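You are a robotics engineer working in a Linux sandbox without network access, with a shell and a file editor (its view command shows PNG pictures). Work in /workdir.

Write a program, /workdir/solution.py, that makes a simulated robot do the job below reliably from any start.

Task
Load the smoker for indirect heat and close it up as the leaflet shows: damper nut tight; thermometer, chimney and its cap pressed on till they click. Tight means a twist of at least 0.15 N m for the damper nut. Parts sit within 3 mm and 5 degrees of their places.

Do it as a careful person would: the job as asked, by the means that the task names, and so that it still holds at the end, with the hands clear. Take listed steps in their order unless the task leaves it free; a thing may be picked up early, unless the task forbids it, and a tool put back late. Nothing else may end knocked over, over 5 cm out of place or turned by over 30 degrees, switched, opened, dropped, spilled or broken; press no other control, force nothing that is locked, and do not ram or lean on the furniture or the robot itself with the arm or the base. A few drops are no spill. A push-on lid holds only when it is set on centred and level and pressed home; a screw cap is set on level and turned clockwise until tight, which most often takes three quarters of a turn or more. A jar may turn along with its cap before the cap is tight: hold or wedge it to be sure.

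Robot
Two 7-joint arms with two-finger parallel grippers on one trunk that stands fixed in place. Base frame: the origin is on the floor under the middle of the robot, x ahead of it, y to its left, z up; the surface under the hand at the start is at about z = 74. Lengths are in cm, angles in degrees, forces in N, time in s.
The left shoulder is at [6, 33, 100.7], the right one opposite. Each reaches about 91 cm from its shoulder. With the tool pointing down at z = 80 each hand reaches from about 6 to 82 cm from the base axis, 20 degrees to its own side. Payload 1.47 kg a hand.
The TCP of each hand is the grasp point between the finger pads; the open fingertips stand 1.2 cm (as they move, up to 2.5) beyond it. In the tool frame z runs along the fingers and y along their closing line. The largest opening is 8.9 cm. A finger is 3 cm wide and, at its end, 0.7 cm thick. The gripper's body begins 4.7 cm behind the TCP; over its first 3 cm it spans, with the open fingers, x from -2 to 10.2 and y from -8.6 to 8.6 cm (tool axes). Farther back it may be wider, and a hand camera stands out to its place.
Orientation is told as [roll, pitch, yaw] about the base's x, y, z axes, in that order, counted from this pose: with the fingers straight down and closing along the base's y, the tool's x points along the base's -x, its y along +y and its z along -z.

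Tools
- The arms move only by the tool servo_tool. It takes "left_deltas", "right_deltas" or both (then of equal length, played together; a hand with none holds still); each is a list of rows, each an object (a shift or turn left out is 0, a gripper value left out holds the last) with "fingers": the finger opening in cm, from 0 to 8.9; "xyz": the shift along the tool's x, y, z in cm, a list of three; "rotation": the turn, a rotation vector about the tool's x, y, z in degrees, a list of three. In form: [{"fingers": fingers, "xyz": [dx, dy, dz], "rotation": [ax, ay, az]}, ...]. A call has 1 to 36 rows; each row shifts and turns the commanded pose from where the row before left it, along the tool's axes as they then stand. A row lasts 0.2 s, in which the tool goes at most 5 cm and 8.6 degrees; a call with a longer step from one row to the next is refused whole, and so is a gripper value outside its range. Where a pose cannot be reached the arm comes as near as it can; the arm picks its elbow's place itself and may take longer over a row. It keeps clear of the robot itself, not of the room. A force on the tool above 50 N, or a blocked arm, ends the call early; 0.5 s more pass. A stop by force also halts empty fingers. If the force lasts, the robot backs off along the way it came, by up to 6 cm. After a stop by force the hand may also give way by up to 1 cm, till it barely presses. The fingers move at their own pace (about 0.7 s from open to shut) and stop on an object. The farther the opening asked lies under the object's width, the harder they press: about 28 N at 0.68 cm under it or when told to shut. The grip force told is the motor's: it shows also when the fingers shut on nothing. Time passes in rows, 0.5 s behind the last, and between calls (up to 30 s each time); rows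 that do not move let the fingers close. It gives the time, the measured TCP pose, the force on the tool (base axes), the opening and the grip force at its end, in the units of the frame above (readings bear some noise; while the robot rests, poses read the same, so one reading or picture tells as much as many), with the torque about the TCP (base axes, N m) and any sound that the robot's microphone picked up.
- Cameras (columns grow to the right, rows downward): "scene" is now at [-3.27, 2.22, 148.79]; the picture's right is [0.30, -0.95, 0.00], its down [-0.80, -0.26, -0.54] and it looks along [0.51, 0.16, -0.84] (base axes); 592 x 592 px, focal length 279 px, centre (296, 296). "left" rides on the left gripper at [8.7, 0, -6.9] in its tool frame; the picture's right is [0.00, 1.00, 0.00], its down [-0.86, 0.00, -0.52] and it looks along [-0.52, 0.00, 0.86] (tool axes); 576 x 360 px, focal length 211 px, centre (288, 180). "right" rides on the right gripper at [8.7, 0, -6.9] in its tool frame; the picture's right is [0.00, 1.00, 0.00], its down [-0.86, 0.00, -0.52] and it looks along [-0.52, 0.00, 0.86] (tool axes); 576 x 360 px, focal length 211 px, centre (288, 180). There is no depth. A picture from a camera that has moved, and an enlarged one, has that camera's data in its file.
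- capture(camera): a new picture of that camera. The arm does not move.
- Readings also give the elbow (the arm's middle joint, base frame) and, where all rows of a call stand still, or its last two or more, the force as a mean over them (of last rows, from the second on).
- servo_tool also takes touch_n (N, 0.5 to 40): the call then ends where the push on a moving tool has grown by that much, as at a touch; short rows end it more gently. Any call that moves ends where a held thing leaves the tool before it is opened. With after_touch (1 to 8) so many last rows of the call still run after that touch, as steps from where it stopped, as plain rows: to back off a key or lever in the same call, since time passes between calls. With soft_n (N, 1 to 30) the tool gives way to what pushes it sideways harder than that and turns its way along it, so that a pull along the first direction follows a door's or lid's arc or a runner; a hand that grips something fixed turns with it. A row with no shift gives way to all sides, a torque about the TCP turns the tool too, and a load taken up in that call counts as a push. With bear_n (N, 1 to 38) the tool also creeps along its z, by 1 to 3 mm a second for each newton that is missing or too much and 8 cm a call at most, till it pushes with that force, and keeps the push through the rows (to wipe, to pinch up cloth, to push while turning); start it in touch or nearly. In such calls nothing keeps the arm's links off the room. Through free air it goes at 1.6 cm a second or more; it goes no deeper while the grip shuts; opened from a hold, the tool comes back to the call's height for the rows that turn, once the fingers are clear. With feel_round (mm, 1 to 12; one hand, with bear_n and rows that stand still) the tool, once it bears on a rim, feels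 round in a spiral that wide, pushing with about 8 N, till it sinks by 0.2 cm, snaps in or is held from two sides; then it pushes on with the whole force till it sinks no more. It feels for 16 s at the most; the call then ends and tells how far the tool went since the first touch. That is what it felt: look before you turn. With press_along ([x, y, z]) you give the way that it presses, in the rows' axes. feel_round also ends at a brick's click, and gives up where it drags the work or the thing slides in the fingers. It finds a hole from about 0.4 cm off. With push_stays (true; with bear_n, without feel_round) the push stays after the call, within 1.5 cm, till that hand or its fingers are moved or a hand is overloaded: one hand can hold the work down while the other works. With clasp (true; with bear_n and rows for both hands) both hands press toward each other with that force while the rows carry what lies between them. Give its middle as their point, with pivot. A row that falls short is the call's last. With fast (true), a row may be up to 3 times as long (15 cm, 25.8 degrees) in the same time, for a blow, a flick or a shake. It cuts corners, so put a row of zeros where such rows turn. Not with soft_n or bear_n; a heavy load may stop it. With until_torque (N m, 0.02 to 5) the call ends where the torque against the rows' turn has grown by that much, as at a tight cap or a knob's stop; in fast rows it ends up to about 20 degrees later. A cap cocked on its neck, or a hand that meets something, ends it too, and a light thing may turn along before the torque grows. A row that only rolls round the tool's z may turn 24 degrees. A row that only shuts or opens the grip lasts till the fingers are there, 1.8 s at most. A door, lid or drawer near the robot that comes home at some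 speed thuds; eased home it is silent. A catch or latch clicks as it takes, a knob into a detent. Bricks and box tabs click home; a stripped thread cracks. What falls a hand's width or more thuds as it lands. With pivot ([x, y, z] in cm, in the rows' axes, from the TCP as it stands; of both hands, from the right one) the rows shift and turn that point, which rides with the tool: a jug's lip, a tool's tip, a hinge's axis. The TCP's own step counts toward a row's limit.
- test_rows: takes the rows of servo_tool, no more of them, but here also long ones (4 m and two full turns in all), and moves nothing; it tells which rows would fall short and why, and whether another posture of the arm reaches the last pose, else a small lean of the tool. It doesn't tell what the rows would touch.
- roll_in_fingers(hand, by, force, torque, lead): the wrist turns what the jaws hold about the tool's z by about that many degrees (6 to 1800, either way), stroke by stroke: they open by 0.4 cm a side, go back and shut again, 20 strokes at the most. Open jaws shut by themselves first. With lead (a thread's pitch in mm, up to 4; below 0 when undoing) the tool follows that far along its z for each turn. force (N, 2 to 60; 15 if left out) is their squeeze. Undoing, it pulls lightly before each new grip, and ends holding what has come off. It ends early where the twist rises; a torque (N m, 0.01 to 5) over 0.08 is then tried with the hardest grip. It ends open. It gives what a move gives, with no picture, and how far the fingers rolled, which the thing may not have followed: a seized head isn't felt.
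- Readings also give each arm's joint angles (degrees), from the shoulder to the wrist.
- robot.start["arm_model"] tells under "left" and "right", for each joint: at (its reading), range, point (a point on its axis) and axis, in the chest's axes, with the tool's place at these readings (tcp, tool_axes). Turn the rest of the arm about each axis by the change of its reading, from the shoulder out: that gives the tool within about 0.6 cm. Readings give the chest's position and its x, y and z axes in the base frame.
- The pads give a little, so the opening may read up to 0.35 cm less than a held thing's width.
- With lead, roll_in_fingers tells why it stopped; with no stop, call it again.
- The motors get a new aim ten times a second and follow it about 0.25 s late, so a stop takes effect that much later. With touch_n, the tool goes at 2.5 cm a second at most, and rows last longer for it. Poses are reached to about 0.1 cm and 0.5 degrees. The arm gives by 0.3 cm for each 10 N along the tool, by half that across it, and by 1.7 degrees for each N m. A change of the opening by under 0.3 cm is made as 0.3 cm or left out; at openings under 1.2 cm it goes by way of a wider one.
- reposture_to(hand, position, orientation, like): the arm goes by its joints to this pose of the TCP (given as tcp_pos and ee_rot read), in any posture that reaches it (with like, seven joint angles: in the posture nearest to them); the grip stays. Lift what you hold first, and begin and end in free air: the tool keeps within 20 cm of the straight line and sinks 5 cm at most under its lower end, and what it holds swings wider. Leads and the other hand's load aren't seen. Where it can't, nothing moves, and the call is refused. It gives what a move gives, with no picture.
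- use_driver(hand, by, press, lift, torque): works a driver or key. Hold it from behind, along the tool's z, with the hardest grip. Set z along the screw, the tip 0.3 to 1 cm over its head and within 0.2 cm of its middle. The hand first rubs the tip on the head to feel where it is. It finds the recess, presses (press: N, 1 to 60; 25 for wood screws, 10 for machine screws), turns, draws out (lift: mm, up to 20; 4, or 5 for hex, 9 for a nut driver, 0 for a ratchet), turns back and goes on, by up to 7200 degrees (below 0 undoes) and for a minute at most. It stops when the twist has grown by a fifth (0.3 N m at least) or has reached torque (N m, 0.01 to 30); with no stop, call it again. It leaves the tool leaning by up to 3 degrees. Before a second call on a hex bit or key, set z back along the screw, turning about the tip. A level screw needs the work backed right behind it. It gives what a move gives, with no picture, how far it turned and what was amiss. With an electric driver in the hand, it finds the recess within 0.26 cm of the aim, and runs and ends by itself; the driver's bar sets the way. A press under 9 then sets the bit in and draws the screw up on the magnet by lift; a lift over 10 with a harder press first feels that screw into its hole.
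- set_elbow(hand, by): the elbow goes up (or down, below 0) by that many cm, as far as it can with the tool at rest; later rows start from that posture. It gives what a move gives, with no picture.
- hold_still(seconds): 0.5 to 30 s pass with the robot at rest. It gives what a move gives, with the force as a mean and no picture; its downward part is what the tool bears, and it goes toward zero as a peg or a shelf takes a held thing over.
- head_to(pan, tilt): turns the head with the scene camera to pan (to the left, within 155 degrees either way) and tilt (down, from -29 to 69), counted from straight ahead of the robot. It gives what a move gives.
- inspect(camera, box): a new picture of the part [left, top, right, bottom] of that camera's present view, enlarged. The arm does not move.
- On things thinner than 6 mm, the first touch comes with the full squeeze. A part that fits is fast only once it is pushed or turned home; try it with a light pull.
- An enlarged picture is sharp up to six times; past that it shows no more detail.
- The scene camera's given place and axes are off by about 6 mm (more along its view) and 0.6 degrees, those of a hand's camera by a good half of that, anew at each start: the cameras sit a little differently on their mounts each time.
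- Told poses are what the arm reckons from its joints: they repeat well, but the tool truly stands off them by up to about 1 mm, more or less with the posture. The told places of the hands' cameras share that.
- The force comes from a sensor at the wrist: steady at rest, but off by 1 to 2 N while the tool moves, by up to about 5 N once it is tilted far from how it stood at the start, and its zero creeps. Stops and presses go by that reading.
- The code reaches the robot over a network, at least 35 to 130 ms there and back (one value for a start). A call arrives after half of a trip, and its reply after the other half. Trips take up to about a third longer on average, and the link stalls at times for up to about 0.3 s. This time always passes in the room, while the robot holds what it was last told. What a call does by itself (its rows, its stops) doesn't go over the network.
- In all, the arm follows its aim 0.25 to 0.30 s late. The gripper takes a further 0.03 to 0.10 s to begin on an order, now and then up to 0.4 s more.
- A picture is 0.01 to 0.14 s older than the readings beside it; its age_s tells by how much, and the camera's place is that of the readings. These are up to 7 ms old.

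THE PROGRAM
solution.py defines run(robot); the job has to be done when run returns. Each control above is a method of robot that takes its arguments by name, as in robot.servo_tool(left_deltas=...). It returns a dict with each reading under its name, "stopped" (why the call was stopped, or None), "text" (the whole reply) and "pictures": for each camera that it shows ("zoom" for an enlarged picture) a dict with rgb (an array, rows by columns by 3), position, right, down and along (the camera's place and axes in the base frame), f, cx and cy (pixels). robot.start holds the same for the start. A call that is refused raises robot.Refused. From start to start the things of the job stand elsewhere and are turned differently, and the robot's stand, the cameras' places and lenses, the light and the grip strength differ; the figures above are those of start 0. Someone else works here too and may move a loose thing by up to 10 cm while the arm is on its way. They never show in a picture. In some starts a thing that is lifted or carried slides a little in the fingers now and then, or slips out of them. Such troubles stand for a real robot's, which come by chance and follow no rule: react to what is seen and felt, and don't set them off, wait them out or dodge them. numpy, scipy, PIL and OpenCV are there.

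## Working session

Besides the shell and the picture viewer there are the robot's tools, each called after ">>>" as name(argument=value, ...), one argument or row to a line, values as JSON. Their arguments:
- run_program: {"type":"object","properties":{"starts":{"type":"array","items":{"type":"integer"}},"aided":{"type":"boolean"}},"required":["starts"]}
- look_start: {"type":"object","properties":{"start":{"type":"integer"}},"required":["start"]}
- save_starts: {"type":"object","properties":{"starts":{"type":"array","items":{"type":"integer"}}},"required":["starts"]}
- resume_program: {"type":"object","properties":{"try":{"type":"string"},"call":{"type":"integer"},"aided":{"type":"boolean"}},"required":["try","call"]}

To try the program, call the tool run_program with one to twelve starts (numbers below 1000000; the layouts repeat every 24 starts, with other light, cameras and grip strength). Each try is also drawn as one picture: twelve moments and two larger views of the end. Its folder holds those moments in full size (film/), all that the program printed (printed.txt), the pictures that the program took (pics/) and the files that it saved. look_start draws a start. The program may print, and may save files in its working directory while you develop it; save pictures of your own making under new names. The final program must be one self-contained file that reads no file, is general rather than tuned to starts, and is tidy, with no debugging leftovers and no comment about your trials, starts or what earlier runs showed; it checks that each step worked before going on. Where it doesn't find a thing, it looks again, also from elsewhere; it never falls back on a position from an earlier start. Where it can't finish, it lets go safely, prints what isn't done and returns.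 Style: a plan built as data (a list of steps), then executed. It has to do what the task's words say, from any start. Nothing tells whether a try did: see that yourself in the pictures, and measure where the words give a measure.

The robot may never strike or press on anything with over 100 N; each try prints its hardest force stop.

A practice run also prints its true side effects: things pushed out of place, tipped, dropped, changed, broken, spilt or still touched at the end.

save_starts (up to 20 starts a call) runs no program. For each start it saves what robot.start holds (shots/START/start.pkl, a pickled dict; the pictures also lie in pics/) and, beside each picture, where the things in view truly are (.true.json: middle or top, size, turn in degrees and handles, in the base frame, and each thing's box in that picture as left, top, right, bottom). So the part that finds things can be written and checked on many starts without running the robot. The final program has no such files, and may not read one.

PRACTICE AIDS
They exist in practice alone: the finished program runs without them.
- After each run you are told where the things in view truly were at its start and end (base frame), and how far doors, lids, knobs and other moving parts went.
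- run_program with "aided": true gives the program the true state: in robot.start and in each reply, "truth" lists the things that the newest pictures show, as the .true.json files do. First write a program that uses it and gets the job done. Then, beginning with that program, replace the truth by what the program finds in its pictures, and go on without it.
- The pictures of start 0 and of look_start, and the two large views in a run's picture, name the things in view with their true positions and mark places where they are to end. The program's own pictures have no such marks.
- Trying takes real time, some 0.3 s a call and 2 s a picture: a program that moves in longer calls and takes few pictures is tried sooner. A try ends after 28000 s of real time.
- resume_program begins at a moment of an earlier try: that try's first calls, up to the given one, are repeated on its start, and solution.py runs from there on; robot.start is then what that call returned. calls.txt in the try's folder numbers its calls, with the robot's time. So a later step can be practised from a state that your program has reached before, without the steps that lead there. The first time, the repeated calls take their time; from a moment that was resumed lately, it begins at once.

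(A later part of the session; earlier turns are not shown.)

```bash
cd /workdir; ls; wc -l src/*
```

```text
dev
pics
runs
shots
solution.py
src
start0
   26 src/00_head.py
  201 src/10_geometry.py
  224 src/20_models.py
  467 src/30_vision.py
  132 src/40_arm.py
  185 src/50_planning.py
  409 src/60_job.py
 1644 total
```

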